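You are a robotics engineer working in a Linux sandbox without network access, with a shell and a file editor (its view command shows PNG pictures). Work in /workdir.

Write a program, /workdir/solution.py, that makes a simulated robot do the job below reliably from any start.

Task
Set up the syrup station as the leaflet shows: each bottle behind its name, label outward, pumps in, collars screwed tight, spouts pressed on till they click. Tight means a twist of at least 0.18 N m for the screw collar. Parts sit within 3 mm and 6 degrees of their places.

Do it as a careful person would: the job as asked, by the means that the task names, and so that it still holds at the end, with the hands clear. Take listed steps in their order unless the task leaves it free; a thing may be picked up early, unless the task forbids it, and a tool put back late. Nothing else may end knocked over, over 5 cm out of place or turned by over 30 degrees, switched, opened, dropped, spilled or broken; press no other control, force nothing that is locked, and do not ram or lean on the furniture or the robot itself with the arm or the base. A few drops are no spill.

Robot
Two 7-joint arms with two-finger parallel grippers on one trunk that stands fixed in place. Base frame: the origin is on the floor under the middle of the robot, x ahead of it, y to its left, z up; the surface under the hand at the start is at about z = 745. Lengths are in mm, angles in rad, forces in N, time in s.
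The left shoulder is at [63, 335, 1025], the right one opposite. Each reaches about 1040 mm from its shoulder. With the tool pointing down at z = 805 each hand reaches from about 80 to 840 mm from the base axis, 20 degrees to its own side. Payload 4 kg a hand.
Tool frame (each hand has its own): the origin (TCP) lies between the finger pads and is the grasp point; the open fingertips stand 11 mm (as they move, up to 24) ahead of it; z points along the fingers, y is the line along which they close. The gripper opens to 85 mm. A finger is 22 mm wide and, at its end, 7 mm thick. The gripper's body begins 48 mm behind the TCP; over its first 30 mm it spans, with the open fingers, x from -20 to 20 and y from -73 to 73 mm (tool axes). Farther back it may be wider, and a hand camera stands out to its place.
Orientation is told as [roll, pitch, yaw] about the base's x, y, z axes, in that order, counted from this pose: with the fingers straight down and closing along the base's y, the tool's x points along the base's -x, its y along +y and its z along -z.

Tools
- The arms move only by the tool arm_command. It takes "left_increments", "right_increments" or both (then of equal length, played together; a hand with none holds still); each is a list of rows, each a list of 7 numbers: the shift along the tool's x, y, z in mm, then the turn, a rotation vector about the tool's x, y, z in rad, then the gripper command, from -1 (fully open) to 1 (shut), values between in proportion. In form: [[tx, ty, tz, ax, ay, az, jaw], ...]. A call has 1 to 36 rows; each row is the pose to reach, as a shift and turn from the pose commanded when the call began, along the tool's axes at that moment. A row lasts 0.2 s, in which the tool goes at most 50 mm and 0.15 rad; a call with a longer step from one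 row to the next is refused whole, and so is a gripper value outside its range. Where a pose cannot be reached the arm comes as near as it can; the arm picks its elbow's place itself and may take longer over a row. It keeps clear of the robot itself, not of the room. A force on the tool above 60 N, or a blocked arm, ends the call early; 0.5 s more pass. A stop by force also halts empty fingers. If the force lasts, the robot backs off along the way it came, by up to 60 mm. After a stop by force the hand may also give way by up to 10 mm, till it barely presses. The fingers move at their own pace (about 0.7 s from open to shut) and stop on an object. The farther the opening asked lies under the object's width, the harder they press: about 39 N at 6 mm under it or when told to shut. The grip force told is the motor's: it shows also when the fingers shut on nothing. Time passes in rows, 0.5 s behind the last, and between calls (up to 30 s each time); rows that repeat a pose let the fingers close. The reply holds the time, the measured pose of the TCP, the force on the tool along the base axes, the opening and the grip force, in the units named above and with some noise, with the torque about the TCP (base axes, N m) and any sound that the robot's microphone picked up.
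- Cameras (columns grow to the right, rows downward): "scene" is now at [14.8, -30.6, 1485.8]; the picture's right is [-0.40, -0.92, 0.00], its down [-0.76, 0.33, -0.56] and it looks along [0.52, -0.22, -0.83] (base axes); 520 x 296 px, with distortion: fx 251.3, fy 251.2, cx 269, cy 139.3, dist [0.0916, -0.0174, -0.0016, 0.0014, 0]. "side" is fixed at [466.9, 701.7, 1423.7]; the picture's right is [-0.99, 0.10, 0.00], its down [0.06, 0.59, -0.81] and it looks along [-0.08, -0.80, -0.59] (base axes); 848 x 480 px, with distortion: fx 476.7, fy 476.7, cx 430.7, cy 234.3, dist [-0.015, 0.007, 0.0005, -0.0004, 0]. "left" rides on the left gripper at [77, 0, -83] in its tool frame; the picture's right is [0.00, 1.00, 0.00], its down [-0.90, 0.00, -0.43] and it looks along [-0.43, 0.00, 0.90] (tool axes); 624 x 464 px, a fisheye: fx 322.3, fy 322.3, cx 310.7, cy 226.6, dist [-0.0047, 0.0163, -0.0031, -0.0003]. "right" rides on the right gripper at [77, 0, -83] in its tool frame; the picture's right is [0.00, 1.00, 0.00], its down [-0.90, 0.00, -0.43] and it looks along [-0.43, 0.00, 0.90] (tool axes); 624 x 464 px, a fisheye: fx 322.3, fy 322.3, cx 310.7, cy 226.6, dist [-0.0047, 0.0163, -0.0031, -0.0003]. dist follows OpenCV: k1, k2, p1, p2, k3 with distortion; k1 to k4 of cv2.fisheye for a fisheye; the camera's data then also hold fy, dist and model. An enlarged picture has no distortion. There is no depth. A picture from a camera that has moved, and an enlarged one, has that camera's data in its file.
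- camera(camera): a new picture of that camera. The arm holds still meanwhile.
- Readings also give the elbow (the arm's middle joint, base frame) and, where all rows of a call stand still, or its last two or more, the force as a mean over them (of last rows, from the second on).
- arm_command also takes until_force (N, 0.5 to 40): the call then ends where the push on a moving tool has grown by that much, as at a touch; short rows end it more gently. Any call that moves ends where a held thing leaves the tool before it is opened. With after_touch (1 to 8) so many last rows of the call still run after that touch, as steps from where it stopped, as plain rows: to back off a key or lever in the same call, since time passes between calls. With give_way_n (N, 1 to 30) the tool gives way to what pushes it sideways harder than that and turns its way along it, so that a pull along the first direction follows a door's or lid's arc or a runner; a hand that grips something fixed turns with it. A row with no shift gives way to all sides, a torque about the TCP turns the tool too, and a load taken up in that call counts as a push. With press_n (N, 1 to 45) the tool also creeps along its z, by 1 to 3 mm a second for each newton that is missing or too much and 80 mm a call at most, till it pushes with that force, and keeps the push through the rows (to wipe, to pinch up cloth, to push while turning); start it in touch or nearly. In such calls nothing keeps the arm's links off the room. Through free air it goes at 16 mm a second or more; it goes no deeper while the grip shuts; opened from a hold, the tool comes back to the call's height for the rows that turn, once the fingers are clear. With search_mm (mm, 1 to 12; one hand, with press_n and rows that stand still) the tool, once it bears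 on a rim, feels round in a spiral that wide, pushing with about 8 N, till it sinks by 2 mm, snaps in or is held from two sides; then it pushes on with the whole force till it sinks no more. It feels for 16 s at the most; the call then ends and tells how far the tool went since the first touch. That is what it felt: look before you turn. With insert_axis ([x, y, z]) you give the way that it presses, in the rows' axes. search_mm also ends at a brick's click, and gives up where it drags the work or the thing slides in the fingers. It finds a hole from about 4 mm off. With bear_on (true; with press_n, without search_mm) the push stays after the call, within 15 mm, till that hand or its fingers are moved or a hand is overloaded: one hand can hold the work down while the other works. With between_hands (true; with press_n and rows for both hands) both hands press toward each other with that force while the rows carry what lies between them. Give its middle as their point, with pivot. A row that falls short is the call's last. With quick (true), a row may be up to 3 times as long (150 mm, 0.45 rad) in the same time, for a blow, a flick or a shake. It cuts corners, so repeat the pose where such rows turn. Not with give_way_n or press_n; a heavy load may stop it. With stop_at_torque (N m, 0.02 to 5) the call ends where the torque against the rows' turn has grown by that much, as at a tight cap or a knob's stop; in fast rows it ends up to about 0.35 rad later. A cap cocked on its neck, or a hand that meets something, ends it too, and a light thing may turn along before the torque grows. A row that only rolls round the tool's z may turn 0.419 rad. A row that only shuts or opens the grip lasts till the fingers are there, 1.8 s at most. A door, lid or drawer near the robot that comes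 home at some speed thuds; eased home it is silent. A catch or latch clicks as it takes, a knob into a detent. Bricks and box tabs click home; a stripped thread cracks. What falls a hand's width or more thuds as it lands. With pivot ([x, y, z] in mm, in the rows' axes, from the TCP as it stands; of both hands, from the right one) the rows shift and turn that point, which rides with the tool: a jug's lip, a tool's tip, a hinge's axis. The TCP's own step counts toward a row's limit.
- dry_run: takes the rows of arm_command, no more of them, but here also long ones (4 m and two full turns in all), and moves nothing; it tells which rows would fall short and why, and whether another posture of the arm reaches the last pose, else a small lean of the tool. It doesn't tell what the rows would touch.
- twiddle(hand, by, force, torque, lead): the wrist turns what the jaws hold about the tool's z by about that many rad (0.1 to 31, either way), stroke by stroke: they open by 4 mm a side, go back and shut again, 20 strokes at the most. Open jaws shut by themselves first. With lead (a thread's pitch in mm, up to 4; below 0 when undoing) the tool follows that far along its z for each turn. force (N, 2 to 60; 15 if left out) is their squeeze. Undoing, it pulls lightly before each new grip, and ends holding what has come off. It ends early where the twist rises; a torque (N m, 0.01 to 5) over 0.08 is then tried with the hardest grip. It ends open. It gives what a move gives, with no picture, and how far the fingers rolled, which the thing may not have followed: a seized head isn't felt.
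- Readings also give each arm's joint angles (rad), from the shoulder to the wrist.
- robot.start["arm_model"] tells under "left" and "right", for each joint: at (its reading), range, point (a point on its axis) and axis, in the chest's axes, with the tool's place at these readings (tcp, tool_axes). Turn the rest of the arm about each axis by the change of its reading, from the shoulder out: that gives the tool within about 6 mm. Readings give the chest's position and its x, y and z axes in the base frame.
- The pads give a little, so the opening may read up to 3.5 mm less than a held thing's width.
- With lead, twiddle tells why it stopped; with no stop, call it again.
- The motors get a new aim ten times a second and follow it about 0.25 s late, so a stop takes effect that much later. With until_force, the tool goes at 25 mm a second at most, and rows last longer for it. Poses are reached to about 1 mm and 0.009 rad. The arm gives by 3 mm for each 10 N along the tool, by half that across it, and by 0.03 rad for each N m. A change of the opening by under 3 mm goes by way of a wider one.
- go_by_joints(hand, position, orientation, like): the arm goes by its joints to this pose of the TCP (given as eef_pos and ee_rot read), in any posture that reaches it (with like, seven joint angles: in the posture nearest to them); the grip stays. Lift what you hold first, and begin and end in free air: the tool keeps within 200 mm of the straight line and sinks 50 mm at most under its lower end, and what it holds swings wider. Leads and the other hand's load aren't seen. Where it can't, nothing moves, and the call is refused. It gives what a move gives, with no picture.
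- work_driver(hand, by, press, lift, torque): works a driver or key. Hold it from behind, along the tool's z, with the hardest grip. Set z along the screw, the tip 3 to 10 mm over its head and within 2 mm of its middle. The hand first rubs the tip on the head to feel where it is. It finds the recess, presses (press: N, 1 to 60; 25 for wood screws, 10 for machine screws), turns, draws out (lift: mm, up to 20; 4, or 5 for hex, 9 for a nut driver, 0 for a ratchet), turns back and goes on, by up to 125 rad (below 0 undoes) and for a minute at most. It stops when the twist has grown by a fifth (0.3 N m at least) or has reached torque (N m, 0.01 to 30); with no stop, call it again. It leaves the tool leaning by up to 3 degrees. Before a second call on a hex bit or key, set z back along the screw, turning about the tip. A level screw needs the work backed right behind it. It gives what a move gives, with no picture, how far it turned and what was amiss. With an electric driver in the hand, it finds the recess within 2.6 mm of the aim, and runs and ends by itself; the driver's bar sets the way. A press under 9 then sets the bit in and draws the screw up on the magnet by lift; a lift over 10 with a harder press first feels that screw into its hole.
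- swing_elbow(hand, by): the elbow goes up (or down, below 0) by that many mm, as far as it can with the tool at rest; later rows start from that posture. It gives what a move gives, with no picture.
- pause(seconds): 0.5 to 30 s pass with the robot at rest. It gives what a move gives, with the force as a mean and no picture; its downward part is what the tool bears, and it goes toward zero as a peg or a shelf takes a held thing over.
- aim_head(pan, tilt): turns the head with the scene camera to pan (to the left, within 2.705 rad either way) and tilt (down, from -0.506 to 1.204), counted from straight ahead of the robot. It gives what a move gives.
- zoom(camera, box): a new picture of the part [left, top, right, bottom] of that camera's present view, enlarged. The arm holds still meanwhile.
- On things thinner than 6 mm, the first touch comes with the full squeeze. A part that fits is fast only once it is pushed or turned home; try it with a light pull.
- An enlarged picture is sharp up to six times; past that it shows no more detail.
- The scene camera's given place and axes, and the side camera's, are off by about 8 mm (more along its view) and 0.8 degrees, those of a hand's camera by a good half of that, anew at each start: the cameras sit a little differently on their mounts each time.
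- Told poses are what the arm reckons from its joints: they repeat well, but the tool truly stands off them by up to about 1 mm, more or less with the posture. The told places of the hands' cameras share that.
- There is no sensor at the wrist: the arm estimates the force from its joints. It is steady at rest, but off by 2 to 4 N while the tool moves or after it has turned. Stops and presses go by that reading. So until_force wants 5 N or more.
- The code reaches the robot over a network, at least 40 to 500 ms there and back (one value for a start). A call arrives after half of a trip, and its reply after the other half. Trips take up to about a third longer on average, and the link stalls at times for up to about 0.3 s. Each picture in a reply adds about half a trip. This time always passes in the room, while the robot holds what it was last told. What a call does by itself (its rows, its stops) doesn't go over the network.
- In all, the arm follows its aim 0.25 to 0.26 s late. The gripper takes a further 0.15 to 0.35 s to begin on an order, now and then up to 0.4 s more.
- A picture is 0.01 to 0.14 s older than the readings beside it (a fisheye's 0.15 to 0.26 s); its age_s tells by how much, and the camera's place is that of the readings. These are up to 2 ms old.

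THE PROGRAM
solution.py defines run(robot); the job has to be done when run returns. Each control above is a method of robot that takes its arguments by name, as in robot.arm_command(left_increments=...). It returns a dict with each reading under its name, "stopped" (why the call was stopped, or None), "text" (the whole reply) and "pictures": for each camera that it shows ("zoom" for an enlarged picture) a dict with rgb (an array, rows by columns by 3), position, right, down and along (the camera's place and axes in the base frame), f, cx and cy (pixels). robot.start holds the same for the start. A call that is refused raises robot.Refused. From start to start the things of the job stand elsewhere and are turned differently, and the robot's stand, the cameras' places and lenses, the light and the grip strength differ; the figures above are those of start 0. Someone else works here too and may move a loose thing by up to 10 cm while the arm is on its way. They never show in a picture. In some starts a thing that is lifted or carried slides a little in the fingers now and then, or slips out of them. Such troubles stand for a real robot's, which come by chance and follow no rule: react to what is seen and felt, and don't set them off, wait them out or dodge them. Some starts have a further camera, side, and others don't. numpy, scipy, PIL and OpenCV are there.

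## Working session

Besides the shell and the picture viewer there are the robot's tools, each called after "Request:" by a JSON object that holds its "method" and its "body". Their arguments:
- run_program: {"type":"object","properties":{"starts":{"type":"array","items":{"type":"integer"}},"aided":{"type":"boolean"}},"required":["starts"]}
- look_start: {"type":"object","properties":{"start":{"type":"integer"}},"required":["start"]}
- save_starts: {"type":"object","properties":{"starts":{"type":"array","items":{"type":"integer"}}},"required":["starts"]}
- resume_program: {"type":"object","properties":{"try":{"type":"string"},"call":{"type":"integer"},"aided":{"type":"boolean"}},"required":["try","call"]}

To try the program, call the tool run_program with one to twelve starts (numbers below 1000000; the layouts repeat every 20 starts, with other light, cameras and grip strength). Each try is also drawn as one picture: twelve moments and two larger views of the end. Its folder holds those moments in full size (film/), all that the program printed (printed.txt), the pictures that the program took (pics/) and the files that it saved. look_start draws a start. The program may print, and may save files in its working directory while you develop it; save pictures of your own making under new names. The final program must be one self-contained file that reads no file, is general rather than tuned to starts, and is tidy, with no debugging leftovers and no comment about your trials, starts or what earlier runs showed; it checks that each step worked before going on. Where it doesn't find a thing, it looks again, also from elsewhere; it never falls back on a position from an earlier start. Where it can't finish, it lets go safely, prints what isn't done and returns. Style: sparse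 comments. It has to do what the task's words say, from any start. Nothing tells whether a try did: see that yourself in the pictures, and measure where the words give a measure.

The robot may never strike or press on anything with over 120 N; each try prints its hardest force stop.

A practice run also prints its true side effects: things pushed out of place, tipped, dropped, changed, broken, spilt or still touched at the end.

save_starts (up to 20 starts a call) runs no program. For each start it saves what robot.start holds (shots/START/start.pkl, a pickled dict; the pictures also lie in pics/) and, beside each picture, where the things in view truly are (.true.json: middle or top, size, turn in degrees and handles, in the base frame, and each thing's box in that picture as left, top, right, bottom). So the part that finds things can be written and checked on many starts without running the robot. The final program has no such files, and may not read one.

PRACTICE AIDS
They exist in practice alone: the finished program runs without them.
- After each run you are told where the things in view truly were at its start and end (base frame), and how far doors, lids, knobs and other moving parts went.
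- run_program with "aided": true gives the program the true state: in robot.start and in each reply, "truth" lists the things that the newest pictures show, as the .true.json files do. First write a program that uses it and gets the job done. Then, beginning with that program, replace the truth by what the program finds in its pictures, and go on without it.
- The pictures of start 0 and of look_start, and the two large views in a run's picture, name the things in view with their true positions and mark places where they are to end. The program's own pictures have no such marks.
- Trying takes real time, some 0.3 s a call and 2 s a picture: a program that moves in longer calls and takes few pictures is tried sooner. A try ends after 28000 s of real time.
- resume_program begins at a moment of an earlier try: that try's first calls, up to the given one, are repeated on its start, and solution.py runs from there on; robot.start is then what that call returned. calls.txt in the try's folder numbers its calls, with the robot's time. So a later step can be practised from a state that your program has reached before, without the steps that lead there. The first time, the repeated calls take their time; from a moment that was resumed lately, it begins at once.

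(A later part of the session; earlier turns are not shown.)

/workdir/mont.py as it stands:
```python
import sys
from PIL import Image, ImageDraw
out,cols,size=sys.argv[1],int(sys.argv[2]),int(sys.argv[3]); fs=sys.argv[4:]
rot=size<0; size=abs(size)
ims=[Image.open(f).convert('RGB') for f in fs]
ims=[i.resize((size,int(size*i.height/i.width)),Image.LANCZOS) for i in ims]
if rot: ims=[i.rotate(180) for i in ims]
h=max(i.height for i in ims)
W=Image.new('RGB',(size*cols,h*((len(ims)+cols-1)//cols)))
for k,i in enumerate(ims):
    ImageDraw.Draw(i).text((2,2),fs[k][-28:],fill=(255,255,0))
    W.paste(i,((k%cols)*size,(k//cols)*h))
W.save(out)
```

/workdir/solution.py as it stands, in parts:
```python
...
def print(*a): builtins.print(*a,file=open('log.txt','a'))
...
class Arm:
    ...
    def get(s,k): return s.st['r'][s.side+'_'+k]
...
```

```bash
cd /workdir; for D in $(ls -d runs/* | tail -1); do echo $D; cat $D/log.txt;  python3 mont.py v/m.png 2 624 $D/{sp,sp2}.png; done
```

```text
runs/008_start14
start t 120.6 p [524.7, -155.0, 905.6] F [-1.9, -2.5, -2.0] Tz -0.23 gap 35.6 28.9 ['taken']
turn -3.133 t 122.4 p [525.0, -155.3, 905.6] F [-0.5, -1.9, -2.3] Tz -0.04 gap 35.6 29.0 
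turn 3.119 t 123.9 p [524.6, -154.9, 905.6] F [-2.2, -2.4, -2.3] Tz 0.23 gap 35.6 29.2 
turn 3.079 t 125.4 p [524.4, -154.9, 905.5] F [-2.2, -2.1, -2.1] Tz 0.36 gap 35.6 29.2 
      collar [525.0, -155.0, 891.0] rel [  0.6  -0.1 -14.5] yaw 149.0 tilt 0
turn 3.040 t 127.6 p [524.4, -154.9, 905.5] F [-1.4, -2.6, -2.3] Tz 0.27 gap 36.1 28.0 
turn 2.997 t 129.2 p [524.3, -154.9, 905.5] F [-0.2, -1.4, -3.8] Tz 0.12 gap 36.1 28.7 
turn 2.958 t 130.7 p [524.9, -155.0, 905.5] F [-1.4, -2.4, -3.1] Tz 0.12 gap 36.1 29.1 
      collar [525.0, -155.0, 891.0] rel [  0.1   0.  -14.5] yaw 148.0 tilt 0
turn 2.911 t 132.9 p [524.7, -155.0, 905.5] F [-1.8, -3.2, -2.6] Tz 0.19 gap 36.1 29.1 
turn 2.871 t 134.4 p [524.8, -155.0, 905.5] F [-1.1, -3.2, -1.3] Tz 0.09 gap 35.6 28.5 
turn 2.831 t 135.9 p [524.8, -154.9, 905.6] F [-2.4, -2.5, -1.8] Tz 0.17 gap 35.6 28.9 
      collar [525.0, -155.0, 891.0] rel [  0.2  -0.1 -14.6] yaw 148.0 tilt 0
turn 2.800 t 138.1 p [524.8, -155.0, 905.6] F [-2.0, -3.2, -1.2] Tz 0.55 gap 35.3 28.5 
turn 2.391 t 140.5 p [524.6, -154.9, 905.8] F [-1.8, 0.3, -2.5] Tz 0.23 gap 35.3 28.6 
      collar [525.0, -155.0, 891.0] rel [  0.4  -0.1 -14.8] yaw 148.0 tilt 0
      caddy [525.0, -75.0, 775.0] rel [   0.4   79.9 -130.8] yaw -90.0 tilt 0
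turn 2.382 t 145.0 p [524.6, -154.9, 905.8] F [-2.6, -1.4, -2.9] Tz 0.08 gap 55.7 0.1 
      spout [395.0, -245.0, 768.0] rel [ -14.9    0.7 -211.5] yaw -90.0 tilt 0
      spout [395.0, -245.0, 768.0] rel [-15.8   1.3 -61.3] yaw -90.0 tilt 0
down t 154.9 p [411.1, -245.2, 783.8] F [-2.3, -3.1, -0.4] Tz 0.04 gap 55.7 0.1 
grip t 157.2 p [411.0, -245.3, 784.1] F [-2.1, -2.4, -0.6] Tz 0.02 gap 27.7 28.5 
      spout [394.0, -245.0, 768.0] rel [-17.    0.3 -16.1] yaw -89.0 tilt 0
up t 160.9 p [410.4, -244.9, 990.1] F [-2.4, -2.3, -4.0] Tz 0.07 gap 27.7 29.0 
      spout [508.0, -155.0, 969.0] rel [-16.7   0.5 -16.1] yaw -89.0 tilt 0
      syrup pump [525.0, -155.0, 857.0] rel [   0.3    0.5 -128.1] yaw -99.0 tilt 0
above t 167.2 p [526.8, -155.5, 967.3] F [-2.7, -1.8, -3.1] Tz 0.16 gap 27.7 29.0 
seat t 169.7 p [526.5, -155.0, 953.8] F [-1.0, -1.3, 0.2] Tz -0.03 gap 27.7 28.8 ['heard: snap', "stopped in row 8 (right hand): the force on the tool changed by as much as was asked; the commanded pose now lies on the row's line, as far along as t"]
      spout [509.0, -155.0, 938.0] rel [-17.5   0.  -15.8] yaw -89.0 tilt 0
      syrup pump [525.0, -155.0, 857.0] rel [ -1.5   0.  -96.8] yaw -99.0 tilt 0
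press t 172.7 p [526.5, -155.1, 953.8] F [-0.4, -0.4, 5.1] Tz -0.12 gap 27.7 28.9 
press t 174.4 p [526.5, -155.1, 953.8] F [-1.1, -1.7, 10.7] Tz -0.14 gap 27.7 28.8 
press t 176.2 p [526.7, -155.0, 953.8] F [-4.0, -3.1, 14.8] Tz -0.07 gap 27.7 28.9 
press t 177.9 p [526.8, -155.1, 953.7] F [-5.3, -2.3, 19.0] Tz -0.1 gap 27.7 28.5 
press t 179.6 p [526.9, -155.0, 953.7] F [-5.1, -3.2, 23.7] Tz -0.01 gap 27.7 28.5 
press t 181.3 p [527.3, -154.9, 953.6] F [-5.9, -2.8, 28.6] Tz 0.0 gap 27.7 28.7 
press t 183.1 p [528.0, -155.0, 951.7] F [-6.6, -2.2, 28.2] Tz -0.13 gap 27.7 28.7 
press t 184.8 p [528.4, -154.9, 948.4] F [-5.5, -2.9, 30.3] Tz -0.02 gap 27.7 29.2 
press t 186.5 p [528.5, -154.8, 945.5] F [-3.5, 0.0, 28.8] Tz -0.04 gap 27.7 29.0 
      spout [510.0, -155.0, 938.0] rel [-18.5  -0.2  -7.5] yaw -89.0 tilt 0
      spout [510.0, -155.0, 938.0] rel [-16.5   0.7 -62.5] yaw -88.0 tilt 0
regrip t 196.8 p [526.0, -156.1, 955.3] F [-1.6, -0.5, 0.9] Tz -0.15 gap 27.7 28.4 
turn 2.948 t 198.9 p [525.9, -155.8, 955.3] F [1.1, -1.6, -0.7] Tz -0.07 gap 27.7 28.9 ['heard: pop']
      spout [510.0, -153.0, 938.0] rel [-15.9   2.8 -17.3] yaw -100.0 tilt 1
      syrup pump [525.0, -155.0, 857.0] rel [ -0.9   0.8 -98.3] yaw -98.0 tilt 0
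pull t 201.6 p [525.7, -156.0, 956.8] F [0.2, -1.6, -2.0] Tz -0.18 gap 27.7 28.8 
pull t 202.9 p [525.9, -155.9, 959.3] F [-0.1, -0.4, -1.6] Tz -0.16 gap 27.7 28.8 
pull t 204.3 p [525.9, -155.7, 961.5] F [-1.2, -0.6, -3.0] Tz -0.27 gap 27.7 29.0 
pull t 205.6 p [525.6, -155.5, 963.2] F [-0.9, -0.4, -1.6] Tz -0.22 gap 27.7 28.5 
      spout [510.0, -153.0, 946.0] rel [-15.6   2.5 -17.2] yaw -100.0 tilt 0
      spout [510.0, -152.0, 939.0] rel [-16.6   2.9 -60.2] yaw -98.0 tilt 0
swing t 211.7 p [526.6, -155.0, 999.2] F [-0.7, -2.0, -0.6] Tz -0.09 gap 55.2 0.0 ['right hand out of reach, approached as far as the arm can: row 1']
[0.452, 0.485, 0.154, 1.374, -0.072, 1.29, -0.49]
joints t 216.8 p [450.0, -299.7, 999.3] F [2.3, 0.4, -0.1] Tz -0.07 gap 55.2 0.0 
[0.857, 0.356, 1.065, 1.756, -0.332, 1.227, -1.847]
swing t 219.3 p [450.3, -299.8, 999.4] F [2.9, 1.4, 2.2] Tz -0.01 gap 55.2 0.0 ['right hand out of reach, approached as far as the arm can: row 1']
[0.34, 0.248, 0.339, 1.738, -0.091, 1.169, -2.117]
```

View /workdir/v/m.png

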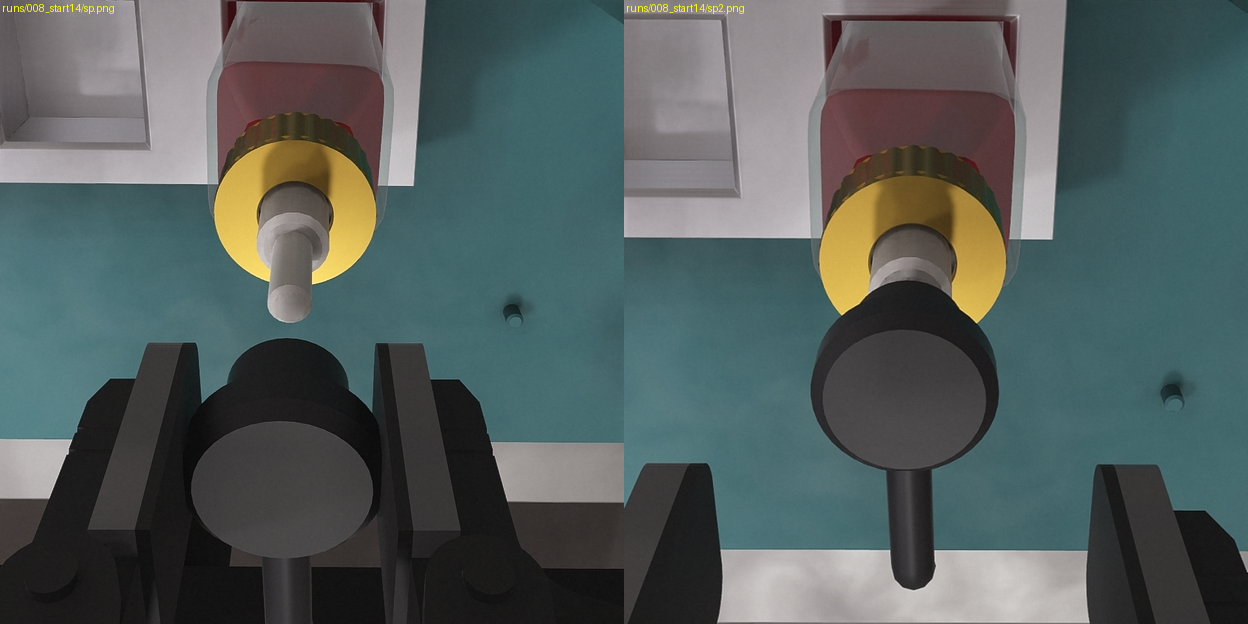

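```bash
mkdir -p /workdir/src && cd /workdir
cat > src/a_geo.py <<'E'
"""Sets up the syrup station: bottles into the caddy, then pumps, collars and spouts."""
import itertools

import cv2
import numpy as np
from scipy import ndimage
from scipy.optimize import least_squares
from scipy.spatial import ConvexHull
from scipy.spatial.transform import Rotation

cv2.setNumThreads(1)
PI = np.pi
UP = np.array([0.0, 0.0, 1.0])
DOWNWARD = np.diag([-1.0, 1.0, -1.0])
TABLE_GUESS = 745.0


class Setback(Exception):
    """A step did not work."""


# Poses are 4 x 4 matrices, in mm.

def norm(v):
    return np.linalg.norm(v, axis=-1)


def unit(v):
    return v / np.maximum(norm(v), 1e-9)[..., None]


def wrap(angle):
    return (angle + PI) % (2 * PI) - PI


def heading(v):
    return np.arctan2(v[1], v[0])


def pose_of(position, rotation):
    pose = np.eye(4)
    pose[:3, :3], pose[:3, 3] = rotation, position
    return pose


def shift(x=0.0, y=0.0, z=0.0):
    return pose_of([x, y, z], np.eye(3))


def turn(x=0.0, y=0.0, z=0.0):
    return pose_of(0, cv2.Rodrigues(np.array([x, y, z], float))[0])


def inverse(pose):
    return pose_of(-pose[:3, :3].T @ pose[:3, 3], pose[:3, :3].T)


def apply(pose, points):
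    return np.asarray(points, float) @ pose[:3, :3].T + pose[:3, 3]


def nudge(step):
    return shift(*step[:3]) @ turn(*step[3:])


def step_of(pose):
    return np.r_[pose[:3, 3], Rotation.from_matrix(pose[:3, :3]).as_rotvec()]


def tilt_of(pose):
    return np.arccos(np.clip(pose[2, 2], -1, 1))


def apart(a, b):
    return norm(a[:3, 3] - b[:3, 3])


def tool_pose(position, yaw, lean=(0.0, 0.0)):
    return shift(*position) @ turn(*lean) @ turn(z=yaw) @ pose_of(0, DOWNWARD)


def yaw_and_lean(tool):
    back = -tool[:3, 2]
    lean = unit(np.cross(UP, back))[:2] * np.arccos(np.clip(back[2], -1, 1))
    return heading(-(turn(*-lean) @ tool)[:3, 0]), lean


class Solid:
    """A convex body. One that is flat is only a marking, seen from the side that it faces."""

    def __init__(self, corners, faces=None):
        self.corners = np.array(corners, float)
        self.faces = faces
        self.middle = self.corners.mean(0)
        self.radius = norm(self.corners - self.middle).max()
        if faces is None:
            self.planes = np.unique(ConvexHull(self.corners).equations.round(4), axis=0)

    def distance(self, points):
        return (points @ self.planes[:, :3].T + self.planes[:, 3]).max(-1)

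    def hides(self, eye, points, margin):
        at_eye = self.planes[:, :3] @ eye + self.planes[:, 3] - margin
        rate = (points - eye) @ self.planes[:, :3].T
        t = -at_eye / np.where(abs(rate) < 1e-9, 1e-9, rate)
        entering = rate < -1e-9
        first = np.where(entering, t, 0).max(1, initial=0)
        return first < np.where(entering, 1, t).min(1, initial=1)

    def skin(self, spacing):
        points = []
        for a, b, c in self.corners[ConvexHull(self.corners).simplices]:
            n = int(2 * max(norm(b - a), norm(c - a), norm(c - b)) / spacing) + 1
            i, j = np.triu_indices(n + 1)
            points.append(a + np.outer(i / n, b - a) + np.outer(1 - j / n, c - a))
        points = np.vstack([self.corners] + points)
        _, first = np.unique(np.round(points / spacing), axis=0, return_index=True)
        return points[first]


def box(x, y, z):
    return Solid(list(itertools.product(x, y, z)))


def ring(radius, z, count=32):
    a = np.arange(count) * 2 * PI / count
    return np.c_[radius * np.cos(a), radius * np.sin(a), np.full(count, z)]


def lathe(*profile, count=32):
    return Solid(np.vstack([ring(r, z, count) for r, z in profile]))


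def square(half, z, corner=0.0):
    a = (np.arange(4)[:, None] + np.linspace(0, 1, 4)).ravel() * PI / 2
    side = np.repeat([[1, 1], [-1, 1], [-1, -1], [1, -1]], 4, axis=0)
    return np.c_[side * (half - corner) + corner * np.c_[np.cos(a), np.sin(a)], np.full(16, z)]


def rod(a, b, radius):
    a, b = np.array(a, float), np.array(b, float)
    rim = Rotation.align_vectors([b - a], [UP])[0].apply(ring(radius, 0, 16))
    return Solid(np.vstack([a + rim, b + rim]))


def finger_reach(gap):
    return np.sqrt(57.15 ** 2 - (gap / 2 - 5.5) ** 2) - 33.0


def hand_solids(gap):
    h, tip = gap / 2, finger_reach(gap)
    knuckle = 64 + 0.11 * gap
    sections = [(11, [(h, tip), (h + 7.5, tip), (h, tip - 38), (h + 7.5, tip - 38)]),
                (8, [(h + 7, tip - 8), (h + 13, tip - 18), (h + 15, tip - 40), (h + 7, tip - 40)]),
                (14, [(h + 2, tip - 38), (h + 27, tip - 38), (h + 31, tip - 48), (knuckle, -60),
                      (knuckle, -80), (20, -80)]),
                (20, [(h + 1, tip - 40), (h + 14, tip - 40), (22, -70), (6, -66)])]
    solids = [Solid([(x, side * y, z) for x in (-half, half) for y, z in outline])
              for half, outline in sections for side in (-1, 1)]
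    return solids + [box((-21, 21), (-36, 36), (-80, -48)), box((-58, -20), (-18, 18), (-105, -55)),
                     lathe((40, -72), (47, -130), (47, -260), count=12),
                     box((30, 82), (-60, 60), (-172, -128))]


HAND_CAMERA = box((62, 104), (-18, 18), (-118, -76))
E
cat > src/c_arm.py <<'E'


UPPER_ARM, FOREARM, HAND = 420.8, 314.3, 309.5


class Arm:
    def __init__(self, link, side):
        self.link, self.side = link, side
        self.outward = 1 if side == "left" else -1
        start = link.reply
        chest = pose_of(start["chest position"], np.array(start["chest axes"]).T)
        self.shoulder = apply(chest, link.robot.start["arm_model"][side]["point"][1])
        self.aim = self.pose
        self.opening = 85.0
        self.lens = View(link.call("camera", camera=side)["pictures"][side])
        self.mount = inverse(self.pose) @ self.lens.told
        self.fix = np.eye(4)

    def reading(self, name):
        return np.array(self.link.reply[f"{self.side}_{name}"], float)

    @property
    def pose(self):
        rotation = Rotation.from_euler("xyz", self.reading("ee_rot")).as_matrix()
        return pose_of(self.reading("eef_pos"), rotation @ DOWNWARD)

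    @property
    def gap(self):
        return float(self.reading("finger_gap"))

    def posture(self, tool):
        """With the elbow up: the span to the wrist, its bend, and its roll (0 to 2 pi)."""
        reach = tool[:3, 3] - HAND * tool[:3, 2] - self.shoulder
        span, along = norm(reach), unit(reach)
        a = min(UPPER_ARM, (span ** 2 + UPPER_ARM ** 2 - FOREARM ** 2) / (2 * span))
        elbow = a * along + np.sqrt(UPPER_ARM ** 2 - a * a) * unit(UP - along[2] * along)
        forearm = unit(reach - elbow)
        back = -forearm @ tool[:3, :3]
        under = np.cross(np.cross(UP, along), forearm)
        bend = np.copysign(np.arccos(np.clip(-back[2], -1, 1)), under @ tool[:3, 2])
        return span, bend, heading(back) % (2 * PI)

    def strain(self, tool):
        span, bend, roll = self.posture(tool)
        if not (255 < span < 722 and 0.15 < bend < 1.95 and 0.1 < roll < 2 * PI - 0.1):
            return np.inf
        return (max(0, span - 690) / 30 + max(0, 285 - span) / 30 + max(0, 0.4 - bend) * 3
                + max(0, 0.6 - roll) * 2 + max(0, roll - 4.4))

    def yaws(self, start, goal):
        """The tool's yaw at both ends, counted so that the wrist does not cross its stop."""
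        first, last = self.posture(start)[2], self.posture(goal)[2]
        if start is self.aim:
            felt = PI - self.outward * self.reading("joint angles")[6]
            first = felt + wrap(first - felt)
        a, b = yaw_and_lean(start)[0], yaw_and_lean(goal)[0]
        swept = wrap(heading(goal[:3, 3] - self.shoulder) - heading(start[:3, 3] - self.shoulder))
        rough = a + last - first + swept
        return a, rough + wrap(b - rough)

    def play(self, poses, openings=None, **options):
        """Runs the poses as rows and tells why they were cut short, if they were."""
        openings = openings or [self.opening] * len(poses)
        for i in range(0, len(poses), 36):
            rows = [[*step_of(inverse(self.aim) @ pose).tolist(), float(1 - opening / 42.5)]
                    for pose, opening in zip(poses[i:i + 36], openings[i:i + 36])]
            reply = self.link.call("arm_command", **{f"{self.side}_increments": rows}, **options)
            last = i + len(rows) - 1
            self.opening = openings[last]
            if reply["stopped"] or "out of reach" in reply["text"]:
                self.aim = self.pose
                return reply["stopped"] or "out of reach"
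            self.aim = poses[last]
        return None

    def rows_through(self, poses, stride, roll=0.14):
        poses = [self.aim] + list(poses)
        steps = [step_of(inverse(a) @ b) for a, b in zip(poses, poses[1:])]
        lengths = np.array([max(norm(s[:3]) / stride, norm(s[3:]) / roll, 1e-6) for s in steps])
        ends = np.cumsum(lengths)
        count = int(np.ceil(ends[-1]))
        shares = np.ones(count) if count < 3 else np.r_[0.5, np.ones(count - 1), 0.5]
        rows = []
        for at in np.cumsum(shares) / shares.sum() * ends[-1]:
            k = min(np.searchsorted(ends, at), len(steps) - 1)
            rows.append(poses[k] @ nudge(steps[k] * (1 - (ends[k] - at) / lengths[k])))
        return rows

    def move(self, *poses, stride=40.0, settle=0):
        rows = self.rows_through(poses, stride)
        trouble = self.play(rows + rows[-1:] * settle)
        if trouble:
            raise Setback(f"the {self.side} arm was stopped: {trouble}")
        self.aim = self.aim @ nudge(0.3 * step_of(inverse(self.aim) @ self.pose))

    def feel(self, goal, force, stride=5.0):
        """Moves slowly towards the goal; tells whether something stopped it."""
        return self.play(self.rows_through([goal], stride), until_force=force) is not None

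    def grip(self, opening):
        if abs(opening - self.opening) > 0.5:
            self.play([self.aim], [opening])

    def raise_elbow(self):
        wrist = self.aim[:3, 3] - HAND * self.aim[:3, 2] - self.shoulder
        aside = unit(np.cross(UP, wrist)) @ (self.reading("elbow") - self.shoulder)
        if abs(aside) > 170:
            self.link.call("swing_elbow", hand=self.side, by=150)
            self.aim = self.pose

    def look(self, points=None):
        """A picture from the hand: all of its view, or enlarged around the points."""
        if points is None:
            picture = self.link.call("camera", camera=self.side)["pictures"][self.side]
        else:
            self.lens.pose = self.pose @ self.mount @ self.fix
            reply = self.link.call("zoom", camera=self.side, box=self.lens.box_around(points))
            picture = reply["pictures"]["zoom"]
        return View(picture, self.fix, [(self.pose, hand_solids(self.gap))], self.lens.white)

    def viewpoint(self, target, distance, yaw, lean=(0.0, 0.0)):
        tool = tool_pose(target, yaw, lean)
        sight = np.array([-np.sin(0.2), 0, np.cos(0.2)])
        return tool @ shift(*(-distance * sight - self.mount[:3, 3]))


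class Link:
    """Passes calls to the robot and keeps the newest readings and all that was heard."""

    def __init__(self, robot):
        self.robot, self.reply, self.heard = robot, robot.start, []

    def call(self, name, **arguments):
        reply = getattr(self.robot, name)(**arguments)
        if "left_eef_pos" in reply:
            self.reply = reply
        self.heard += [line for line in reply["text"].splitlines() if line.startswith("heard")]
        return reply
E
cat > src/b_view.py <<'E'


class View:
    def __init__(self, picture, fix=np.eye(4), blockers=(), white=np.ones(3)):
        axes = np.array([picture["right"], picture["down"], picture["along"]], float).T
        self.told = pose_of(picture["position"], Rotation.from_matrix(axes).as_matrix())
        self.pose = self.told @ fix
        self.focal = np.array([picture["f"], picture.get("fy", picture["f"])], float)
        self.centre = np.array([picture["cx"], picture["cy"]], float)
        self.model, self.dist = picture.get("model"), picture.get("dist")
        self.rgb = np.asarray(picture["rgb"], np.float32)
        self.size = np.array(self.rgb.shape[1::-1])
        self.blockers, self.white = list(blockers), white
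        self.maps = {}

    @property
    def eye(self):
        return self.pose[:3, 3]

    def project(self, points):
        p = (np.asarray(points, float) - self.eye) @ self.pose[:3, :3]
        xy = p[..., :2] / np.maximum(p[..., 2:], 1.0)
        if self.model == "fisheye":
            r = np.maximum(norm(xy), 1e-9)[..., None]
            t = np.arctan(r)
            xy = xy / r * t * np.polyval([*self.dist[::-1], 1], t * t)
        elif self.dist is not None:
            k1, k2, p1, p2, k3 = self.dist
            r2 = np.minimum((xy ** 2).sum(-1, keepdims=True), 2.5)
            skew = np.array([p2, p1])
            xy = xy * (np.polyval([k3, k2, k1, 1], r2) + 2 * (xy @ skew)[..., None]) + r2 * skew
        return xy * self.focal + self.centre

    def box_around(self, points):
        pixels = self.project(points)
        middle = np.clip((pixels.min(0) + pixels.max(0)) / 2, 20, self.size - 20)
        half = np.maximum(np.ptp(pixels, axis=0) / 2, 40)
        return np.r_[np.maximum(middle - half, 0), np.minimum(middle + half, self.size)].astype(int).tolist()
E
cat > src/dev.py <<'E'


import os, pickle, time, builtins, traceback
np.set_printoptions(suppress=True, precision=2, linewidth=200)
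def log(*a):
    builtins.print(*a, file=open('log.txt', 'a'))
class Tap:
    def __init__(s, robot):
        s._r = robot; s.start = dict(robot.start); s.Refused = robot.Refused; s.n = 0; s.last = robot.start; s.truth = None
        if 'arm_model' not in s.start: s.start['arm_model'] = pickle.load(open('/workdir/shots/0/start.pkl', 'rb'))['arm_model']
        os.makedirs('rec', exist_ok=True); s.tag = ''
    def __getattr__(s, name):
        def f(**k):
            r = getattr(s._r, name)(**k); s.n += 1
            if 'left_eef_pos' in r: s.last = r
            if r.get('pictures'):
                (c, p), = r['pictures'].items()
                s.truth = r.get('truth')
                q = dict(p); q['rgb'] = cv2.imencode('.png', np.asarray(p['rgb'])[:, :, ::-1])[1]
                pickle.dump(dict(pic=q, cam=k['camera'], truth=r.get('truth'), tag=s.tag, state={a: b for a, b in s.last.items() if a.startswith(('left_', 'right_'))}), open('rec/%03d.pkl' % s.n, 'wb'))
            side = 'left' if 'left_increments' in k or k.get('hand') == 'left' or k.get('camera') == 'left' else 'right'
            extra = [l[:160] for l in r['text'].split('\n') if not l.startswith(('time', 'left_', 'right_', 'chest', 'head', 'pictures', 'left joints', 'right joints', 'taken'))]
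            opts = {a: b for a, b in k.items() if not a.endswith('increments')}
            g = lambda n: s.last[side + '_' + n]
            builtins.print(s.n, name, side[0], 't', s.last['time'], opts or '', *(() if name in ('camera', 'zoom', 'dry_run') else ('p', g('eef_pos'), 'r', g('ee_rot'), 'F', g('ft_force'), 'Tz', g('ft_torque')[2], 'gap', g('finger_gap'), g('grip_force'), 'el', g('elbow'), 'q7', g('joint angles')[6])), extra or '', file=open('calls.log', 'a'))
            return r
        return f
E
cat > e1.py <<'E'
def run(robot):
    tap=Tap(robot); link=Link(tap)
    T=robot.start['truth']; th=lambda n:[t for t in T if n in t['name']]
    cad=np.array(th('caddy')[0]['centre'])+[0,0,18]
    L,R=Arm(link,'left'),Arm(link,'right')
    def go(A,goal):
        a,b=A.yaws(A.aim,goal); l0,l1=yaw_and_lean(A.aim)[1],yaw_and_lean(goal)[1]
        p0,p1=A.aim[:3,3].copy(),goal[:3,3].copy(); p0[2]=max(p0[2],965); p1[2]=max(p1[2],965)
        log(A.side,'go',goal[:3,3],a,b,A.posture(goal))
        try: A.move(*[tool_pose(p0+(p1-p0)*t,a+(b-a)*t,l0+(l1-l0)*t) for t in np.linspace(0,1,12)],goal,settle=1)
        except Setback as e: log(e)
        log('   ',A.reading('joint angles'),A.reading('elbow')); A.raise_elbow()
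    def ball(c,r): return np.array(c)+r*np.vstack([np.eye(3),-np.eye(3)])
    def park(A): go(A,tool_pose([330,400*A.outward,1050],1.4))
    def calib(A):
        br=heading(cad-A.shoulder); side=np.array([np.sin(br),-np.cos(br)])
        for i,(u,l,d) in enumerate([(0.8,0.5,300),(2.4,0.0,260),(4.0,0.25,260)]):
            for extra in np.arange(0,.6,.05):
                g=A.viewpoint(cad,d,br+u,side*(l+extra))
                if A.strain(g)<1: break
            go(A,g); tap.tag='cal'; A.look(cad+np.array([[x,y,0] for x in(-55,55) for y in(-135,135)]))
    park(R); calib(L)
    bs=np.array([t['centre'] for t in th('bottle')]); bc=bs.mean(0); br=heading(bc-L.shoulder)
    for u in (4.0,0.85):
        g=tool_pose([bc[0],bc[1],985],br+u)@shift(80); go(L,g); tap.tag='bottles'; L.look(np.vstack([ball(b,75) for b in bs])); tap.tag='bottlesraw'; L.look()
    t=th('bottle')[int(cad[0]+cad[1])%3]
    go(L,tool_pose([*t['centre'][:2],935],np.radians((t['yaw']-30)%90+30))); tap.tag='bottle'; L.look(ball(t['centre'],70))
    park(L)
    v=View(robot.start['pictures']['scene']); tap.tag='scene'; link.call('zoom',camera='scene',box=v.box_around(cad+np.array([[x,y,z] for x in(-220,140) for y in(-380,380) for z in(-40,100)])))
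    calib(R)
    c=cad+[-50,-240,-25]
    go(R,R.viewpoint(c,340,PI)); tap.tag='survey'; R.look(ball(c,170)); tap.tag='surveyraw'; R.look()
    for n,z,yaw,r in (('spout',850,PI,50),('collar',850,2.0,40),('syrup pump',975,1.57,45)):
        t=th(n)[1]; p=np.array(t['centre']); p[2]=t['foot_top_z'][1]-(20 if 'pump' in n else 10)
        go(R,tool_pose([*p[:2],z],yaw)); tap.tag=n; R.look(ball(p,r))
E
cat src/a_geo.py src/b_view.py src/c_arm.py src/dev.py e1.py > solution.py; python3 -c "
import runpy; m=runpy.run_path('solution.py'); print(len(m['hand_solids'](40)), sum(len(s.skin(6)) for s in m['hand_solids'](40)))"; df -h /workdir
```

```text
12 5044
Filesystem      Size  Used Avail Use% Mounted on
/dev/vda        252G  1.6G   80G   2% /
```

Request:
{"method": "run_program", "body": {"starts": [1,5,8,9,15,16,17,19], "aided": true}}

```text
start 1: the program ran to its end; ended at 51 s after 34 calls; force stops 0; side effects: none; picture: runs/009_start1/film.png
truly, at the start (base frame, mm): caramel syrup bottle middle [499.0, 156.0, 822.0], turned 124.0 degrees; syrup pump middle [625.0, -320.0, 845.0], turned -90.0 degrees; mint syrup bottle middle [598.0, 72.0, 822.0], turned 151.0 degrees; syrup pump middle [625.0, -375.0, 845.0], turned -90.0 degrees; raspberry syrup bottle middle [465.0, 65.0, 822.0], turned -85.0 degrees; syrup pump middle [625.0, -430.0, 845.0], turned -90.0 degrees; screw collar middle [530.0, -295.0, 766.0], turned -90.0 degrees; pump spout middle [445.0, -295.0, 768.0], turned -90.0 degrees; screw collar middle [530.0, -363.0, 766.0], turned -90.0 degrees; pump spout middle [455.0, -382.0, 768.0], turned 83.0 degrees; screw collar middle [530.0, -431.0, 766.0], turned -90.0 degrees; pump spout middle [435.0, -442.0, 768.0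], turned -128.0 degrees; teal parts board middle [535.0, -125.0, 814.0], turned -90.0 degrees; syrup caddy middle [575.0, -125.0, 775.0], turned -90.0 degrees
truly, at the end (base frame, mm): caramel syrup bottle middle [499.0, 156.0, 822.0], turned 124.0 degrees; syrup pump middle [625.0, -320.0, 845.0], turned -90.0 degrees; mint syrup bottle middle [598.0, 72.0, 822.0], turned 151.0 degrees; syrup pump middle [625.0, -375.0, 845.0], turned -90.0 degrees; raspberry syrup bottle middle [465.0, 65.0, 822.0], turned -85.0 degrees; syrup pump middle [625.0, -430.0, 845.0], turned -90.0 degrees; screw collar middle [530.0, -295.0, 766.0], turned -90.0 degrees; pump spout middle [445.0, -295.0, 768.0], turned -90.0 degrees; screw collar middle [530.0, -363.0, 766.0], turned -90.0 degrees; pump spout middle [455.0, -382.0, 768.0], turned 83.0 degrees; screw collar middle [530.0, -431.0, 766.0], turned -90.0 degrees; pump spout middle [435.0, -442.0, 768.0], turned -128.0 degrees; syrup caddy middle [575.0, -125.0, 775.0], turned -90.0 degrees; teal parts board middle [535.0, -125.0, 814.0], turned -90.0 degrees

start 5: the program ran to its end; ended at 61 s after 36 calls; force stops 0; side effects: none; picture: runs/009_start5/film.png
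truly, at the start (base frame, mm): caramel syrup bottle middle [445.0, 364.0, 822.0], turned -169.0 degrees; syrup pump middle [575.0, -120.0, 845.0], turned -90.0 degrees; mint syrup bottle middle [571.0, 277.0, 822.0], turned -135.0 degrees; syrup pump middle [575.0, -175.0, 845.0], turned -90.0 degrees; raspberry syrup bottle middle [415.0, 265.0, 822.0], turned -85.0 degrees; syrup pump middle [575.0, -230.0, 845.0], turned -90.0 degrees; screw collar middle [480.0, -95.0, 766.0], turned -90.0 degrees; pump spout middle [397.0, -69.0, 768.0], turned -172.0 degrees; screw collar middle [480.0, -163.0, 766.0], turned -90.0 degrees; pump spout middle [395.0, -163.0, 768.0], turned -90.0 degrees; screw collar middle [480.0, -231.0, 766.0], turned -90.0 degrees; pump spout middle [404.0, -221.0, 768.0], turned -72.0 degrees; syrup caddy middle [525.0, 75.0, 775.0], turned -90.0 degrees; teal parts board middle [485.0, 75.0, 814.0], turned -90.0 degrees
truly, at the end (base frame, mm): caramel syrup bottle middle [445.0, 364.0, 822.0], turned -169.0 degrees; syrup pump middle [575.0, -120.0, 845.0], turned -90.0 degrees; mint syrup bottle middle [571.0, 277.0, 822.0], turned -135.0 degrees; syrup pump middle [575.0, -175.0, 845.0], turned -90.0 degrees; raspberry syrup bottle middle [415.0, 265.0, 822.0], turned -85.0 degrees; syrup pump middle [575.0, -230.0, 845.0], turned -90.0 degrees; screw collar middle [480.0, -95.0, 766.0], turned -90.0 degrees; pump spout middle [397.0, -69.0, 768.0], turned -172.0 degrees; screw collar middle [480.0, -163.0, 766.0], turned -90.0 degrees; pump spout middle [395.0, -163.0, 768.0], turned -90.0 degrees; screw collar middle [480.0, -231.0, 766.0], turned -90.0 degrees; pump spout middle [404.0, -221.0, 768.0], turned -72.0 degrees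; syrup caddy middle [525.0, 75.0, 775.0], turned -90.0 degrees; teal parts board middle [485.0, 75.0, 814.0], turned -90.0 degrees

start 8: the program ran to its end; ended at 59 s after 35 calls; force stops 0; side effects: none; picture: runs/009_start8/film.png
truly, at the start (base frame, mm): caramel syrup bottle middle [522.0, 369.0, 822.0], turned -131.0 degrees; syrup pump middle [625.0, -120.0, 845.0], turned -90.0 degrees; mint syrup bottle middle [596.0, 282.0, 822.0], turned 98.0 degrees; syrup pump middle [625.0, -175.0, 845.0], turned -90.0 degrees; raspberry syrup bottle middle [465.0, 265.0, 822.0], turned -85.0 degrees; syrup pump middle [625.0, -230.0, 845.0], turned -90.0 degrees; screw collar middle [517.0, -100.0, 766.0], turned 154.0 degrees; pump spout middle [445.0, -95.0, 768.0], turned -90.0 degrees; screw collar middle [530.0, -163.0, 766.0], turned -90.0 degrees; pump spout middle [445.0, -163.0, 768.0], turned -90.0 degrees; screw collar middle [525.0, -249.0, 766.0], turned 96.0 degrees; pump spout middle [445.0, -231.0, 768.0], turned -90.0 degrees; syrup caddy middle [575.0, 75.0, 775.0], turned -90.0 degrees; teal parts board middle [535.0, 75.0, 814.0], turned -90.0 degrees
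truly, at the end (base frame, mm): caramel syrup bottle middle [522.0, 369.0, 822.0], turned -131.0 degrees; syrup pump middle [625.0, -120.0, 845.0], turned -90.0 degrees; mint syrup bottle middle [596.0, 282.0, 822.0], turned 98.0 degrees; syrup pump middle [625.0, -175.0, 845.0], turned -90.0 degrees; raspberry syrup bottle middle [465.0, 265.0, 822.0], turned -85.0 degrees; syrup pump middle [625.0, -230.0, 845.0], turned -90.0 degrees; screw collar middle [517.0, -100.0, 766.0], turned 154.0 degrees; pump spout middle [445.0, -95.0, 768.0], turned -90.0 degrees; screw collar middle [530.0, -163.0, 766.0], turned -90.0 degrees; pump spout middle [445.0, -163.0, 768.0], turned -90.0 degrees; screw collar middle [525.0, -249.0, 766.0], turned 96.0 degrees; pump spout middle [445.0, -231.0, 768.0], turned -90.0 degrees; syrup caddy middle [575.0, 75.0, 775.0], turned -90.0 degrees; teal parts board middle [535.0, 75.0, 814.0], turned -90.0 degrees

start 9: the program ran to its end; ended at 54 s after 34 calls; force stops 0; side effects: none; picture: runs/009_start9/film.png
truly, at the start (base frame, mm): caramel syrup bottle middle [415.0, 210.0, 822.0], turned -82.0 degrees; syrup pump middle [525.0, -270.0, 845.0], turned -90.0 degrees; mint syrup bottle middle [510.0, 130.0, 822.0], turned -102.0 degrees; syrup pump middle [525.0, -325.0, 845.0], turned -90.0 degrees; raspberry syrup bottle middle [365.0, 115.0, 822.0], turned -85.0 degrees; syrup pump middle [525.0, -380.0, 845.0], turned -90.0 degrees; screw collar middle [430.0, -245.0, 766.0], turned -90.0 degrees; pump spout middle [350.0, -256.0, 768.0], turned 85.0 degrees; screw collar middle [430.0, -313.0, 766.0], turned -90.0 degrees; pump spout middle [345.0, -313.0, 768.0], turned -90.0 degrees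; screw collar middle [430.0, -381.0, 766.0], turned -90.0 degrees; pump spout middle [344.0, -385.0, 768.0], turned -168.0 degrees; syrup caddy middle [475.0, -75.0, 775.0], turned -90.0 degrees; syrup station leaflet middle [735.0, 155.0, 878.0], turned -99.0 degrees; teal parts board middle [435.0, -75.0, 814.0], turned -90.0 degrees
truly, at the end (base frame, mm): caramel syrup bottle middle [415.0, 210.0, 822.0], turned -82.0 degrees; syrup pump middle [525.0, -270.0, 845.0], turned -90.0 degrees; mint syrup bottle middle [510.0, 130.0, 822.0], turned -102.0 degrees; syrup pump middle [525.0, -325.0, 845.0], turned -90.0 degrees; raspberry syrup bottle middle [365.0, 115.0, 822.0], turned -85.0 degrees; syrup pump middle [525.0, -380.0, 845.0], turned -90.0 degrees; screw collar middle [430.0, -245.0, 766.0], turned -90.0 degrees; pump spout middle [350.0, -256.0, 768.0], turned 85.0 degrees; screw collar middle [430.0, -313.0, 766.0], turned -90.0 degrees; pump spout middle [345.0, -313.0, 768.0], turned -90.0 degrees; screw collar middle [430.0, -381.0, 766.0], turned -90.0 degrees; pump spout middle [344.0, -385.0, 768.0], turned -168.0 degrees; syrup caddy middle [475.0, -75.0, 775.0], turned -90.0 degrees; teal parts board middle [435.0, -75.0, 814.0], turned -90.0 degrees

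start 15: the program ran to its end; ended at 66 s after 36 calls; force stops 0; side effects: none; picture: runs/009_start15/film.png
truly, at the start (base frame, mm): caramel syrup bottle middle [365.0, 360.0, 822.0], turned -82.0 degrees; syrup pump middle [475.0, -120.0, 845.0], turned -90.0 degrees; mint syrup bottle middle [460.0, 280.0, 822.0], turned -102.0 degrees; syrup pump middle [475.0, -175.0, 845.0], turned -90.0 degrees; raspberry syrup bottle middle [315.0, 265.0, 822.0], turned -85.0 degrees; syrup pump middle [475.0, -230.0, 845.0], turned -90.0 degrees; screw collar middle [380.0, -95.0, 766.0], turned -90.0 degrees; pump spout middle [295.0, -95.0, 768.0], turned -90.0 degrees; screw collar middle [380.0, -163.0, 766.0], turned -90.0 degrees; pump spout middle [295.0, -163.0, 768.0], turned -90.0 degrees; screw collar middle [368.0, -249.0, 766.0], turned -64.0 degrees; pump spout middle [295.0, -231.0, 768.0], turned -90.0 degrees; syrup caddy middle [425.0, 75.0, 775.0], turned -90.0 degrees; teal parts board middle [385.0, 75.0, 814.0], turned -90.0 degrees; syrup station leaflet middle [691.0, 257.0, 878.0], turned -92.0 degrees
truly, at the end (base frame, mm): caramel syrup bottle middle [365.0, 360.0, 822.0], turned -82.0 degrees; syrup pump middle [475.0, -120.0, 845.0], turned -90.0 degrees; mint syrup bottle middle [460.0, 280.0, 822.0], turned -102.0 degrees; syrup pump middle [475.0, -175.0, 845.0], turned -90.0 degrees; raspberry syrup bottle middle [315.0, 265.0, 822.0], turned -85.0 degrees; syrup pump middle [475.0, -230.0, 845.0], turned -90.0 degrees; screw collar middle [380.0, -95.0, 766.0], turned -90.0 degrees; pump spout middle [295.0, -95.0, 768.0], turned -90.0 degrees; screw collar middle [380.0, -163.0, 766.0], turned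 -90.0 degrees; pump spout middle [295.0, -163.0, 768.0], turned -90.0 degrees; screw collar middle [368.0, -249.0, 766.0], turned -64.0 degrees; pump spout middle [295.0, -231.0, 768.0], turned -90.0 degrees; syrup caddy middle [425.0, 75.0, 775.0], turned -90.0 degrees; teal parts board middle [385.0, 75.0, 814.0], turned -90.0 degrees; syrup station leaflet middle [691.0, 257.0, 878.0], turned -92.0 degrees

start 16: the program ran to its end; ended at 62 s after 35 calls; force stops 0; side effects: none; picture: runs/009_start16/film.png
truly, at the start (base frame, mm): caramel syrup bottle middle [567.0, 376.0, 822.0], turned 41.0 degrees; syrup pump middle [675.0, -120.0, 845.0], turned -90.0 degrees; mint syrup bottle middle [660.0, 280.0, 822.0], turned -102.0 degrees; syrup pump middle [675.0, -175.0, 845.0], turned -90.0 degrees; raspberry syrup bottle middle [515.0, 265.0, 822.0], turned -85.0 degrees; syrup pump middle [675.0, -230.0, 845.0], turned -90.0 degrees; screw collar middle [580.0, -95.0, 766.0], turned -90.0 degrees; pump spout middle [518.0, -87.0, 768.0], turned -52.0 degrees; screw collar middle [580.0, -163.0, 766.0], turned -90.0 degrees; pump spout middle [495.0, -163.0, 768.0], turned -90.0 degrees; screw collar middle [565.0, -240.0, 766.0], turned 158.0 degrees; pump spout middle [495.0, -231.0, 768.0], turned -90.0 degrees; teal parts board middle [585.0, 75.0, 814.0], turned -90.0 degrees; syrup caddy middle [625.0, 75.0, 775.0], turned -90.0 degrees
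truly, at the end (base frame, mm): caramel syrup bottle middle [567.0, 376.0, 822.0], turned 41.0 degrees; syrup pump middle [675.0, -120.0, 845.0], turned -90.0 degrees; mint syrup bottle middle [660.0, 280.0, 822.0], turned -102.0 degrees; syrup pump middle [675.0, -175.0, 845.0], turned -90.0 degrees; raspberry syrup bottle middle [515.0, 265.0, 822.0], turned -85.0 degrees; syrup pump middle [675.0, -230.0, 845.0], turned -90.0 degrees; screw collar middle [580.0, -95.0, 766.0], turned -90.0 degrees; pump spout middle [518.0, -87.0, 768.0], turned -52.0 degrees; screw collar middle [580.0, -163.0, 766.0], turned -90.0 degrees; pump spout middle [495.0, -163.0, 768.0], turned -90.0 degrees; screw collar middle [565.0, -240.0, 766.0], turned 158.0 degrees; pump spout middle [495.0, -231.0, 768.0], turned -90.0 degrees; syrup caddy middle [625.0, 75.0, 775.0], turned -90.0 degrees; teal parts board middle [585.0, 75.0, 814.0], turned -90.0 degrees

start 17: the program ran to its end; ended at 71 s after 36 calls; force stops 0; side effects: none; picture: runs/009_start17/film.png
truly, at the start (base frame, mm): caramel syrup bottle middle [450.0, 313.0, 822.0], turned 147.0 degrees; syrup pump middle [575.0, -170.0, 845.0], turned -90.0 degrees; mint syrup bottle middle [559.0, 243.0, 822.0], turned 86.0 degrees; syrup pump middle [575.0, -225.0, 845.0], turned -90.0 degrees; raspberry syrup bottle middle [415.0, 215.0, 822.0], turned -85.0 degrees; syrup pump middle [575.0, -280.0, 845.0], turned -90.0 degrees; screw collar middle [480.0, -145.0, 766.0], turned -90.0 degrees; pump spout middle [395.0, -145.0, 768.0], turned -90.0 degrees; screw collar middle [480.0, -213.0, 766.0], turned -90.0 degrees; pump spout middle [395.0, -213.0, 768.0], turned -90.0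 degrees; screw collar middle [483.0, -296.0, 766.0], turned -141.0 degrees; pump spout middle [417.0, -297.0, 768.0], turned -23.0 degrees; syrup caddy middle [525.0, 25.0, 775.0], turned -90.0 degrees; teal parts board middle [485.0, 25.0, 814.0], turned -90.0 degrees; syrup station leaflet middle [788.0, 298.0, 878.0], turned -90.0 degrees
truly, at the end (base frame, mm): caramel syrup bottle middle [450.0, 313.0, 822.0], turned 147.0 degrees; syrup pump middle [575.0, -170.0, 845.0], turned -90.0 degrees; mint syrup bottle middle [559.0, 243.0, 822.0], turned 86.0 degrees; syrup pump middle [575.0, -225.0, 845.0], turned -90.0 degrees; raspberry syrup bottle middle [415.0, 215.0, 822.0], turned -85.0 degrees; syrup pump middle [575.0, -280.0, 845.0], turned -90.0 degrees; screw collar middle [480.0, -145.0, 766.0], turned -90.0 degrees; pump spout middle [395.0, -145.0, 768.0], turned -90.0 degrees; screw collar middle [480.0, -213.0, 766.0], turned -90.0 degrees; pump spout middle [395.0, -213.0, 768.0], turned -90.0 degrees; screw collar middle [483.0, -296.0, 766.0], turned -141.0 degrees; pump spout middle [417.0, -297.0, 768.0], turned -23.0 degrees; syrup caddy middle [525.0, 25.0, 775.0], turned -90.0 degrees; teal parts board middle [485.0, 25.0, 814.0], turned -90.0 degrees

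start 19: the program ran to its end; ended at 52 s after 34 calls; force stops 0; side effects: none; picture: runs/009_start19/film.png
truly, at the start (base frame, mm): caramel syrup bottle middle [532.0, 175.0, 822.0], turned 107.0 degrees; syrup pump middle [625.0, -320.0, 845.0], turned -90.0 degrees; mint syrup bottle middle [623.0, 88.0, 822.0], turned -48.0 degrees; syrup pump middle [625.0, -375.0, 845.0], turned -90.0 degrees; raspberry syrup bottle middle [474.0, 55.0, 822.0], turned 22.0 degrees; syrup pump middle [625.0, -430.0, 845.0], turned -90.0 degrees; screw collar middle [530.0, -295.0, 766.0], turned -90.0 degrees; pump spout middle [445.0, -295.0, 768.0], turned -90.0 degrees; screw collar middle [530.0, -363.0, 766.0], turned -90.0 degrees; pump spout middle [445.0, -363.0, 768.0], turned -90.0 degrees; screw collar middle [545.0, -432.0, 766.0], turned 8.0 degrees; pump spout middle [445.0, -431.0, 768.0], turned -90.0 degrees; syrup caddy middle [575.0, -125.0, 775.0], turned -90.0 degrees; teal parts board middle [535.0, -125.0, 814.0], turned -90.0 degrees
truly, at the end (base frame, mm): caramel syrup bottle middle [532.0, 175.0, 822.0], turned 107.0 degrees; syrup pump middle [625.0, -320.0, 845.0], turned -90.0 degrees; mint syrup bottle middle [623.0, 88.0, 822.0], turned -48.0 degrees; syrup pump middle [625.0, -375.0, 845.0], turned -90.0 degrees; raspberry syrup bottle middle [474.0, 55.0, 822.0], turned 22.0 degrees; syrup pump middle [625.0, -430.0, 845.0], turned -90.0 degrees; screw collar middle [530.0, -295.0, 766.0], turned -90.0 degrees; pump spout middle [445.0, -295.0, 768.0], turned -90.0 degrees; screw collar middle [530.0, -363.0, 766.0], turned -90.0 degrees; pump spout middle [445.0, -363.0, 768.0], turned -90.0 degrees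; screw collar middle [545.0, -432.0, 766.0], turned 8.0 degrees; pump spout middle [445.0, -431.0, 768.0], turned -90.0 degrees; syrup caddy middle [575.0, -125.0, 775.0], turned -90.0 degrees; teal parts board middle [535.0, -125.0, 814.0], turned -90.0 degrees
```

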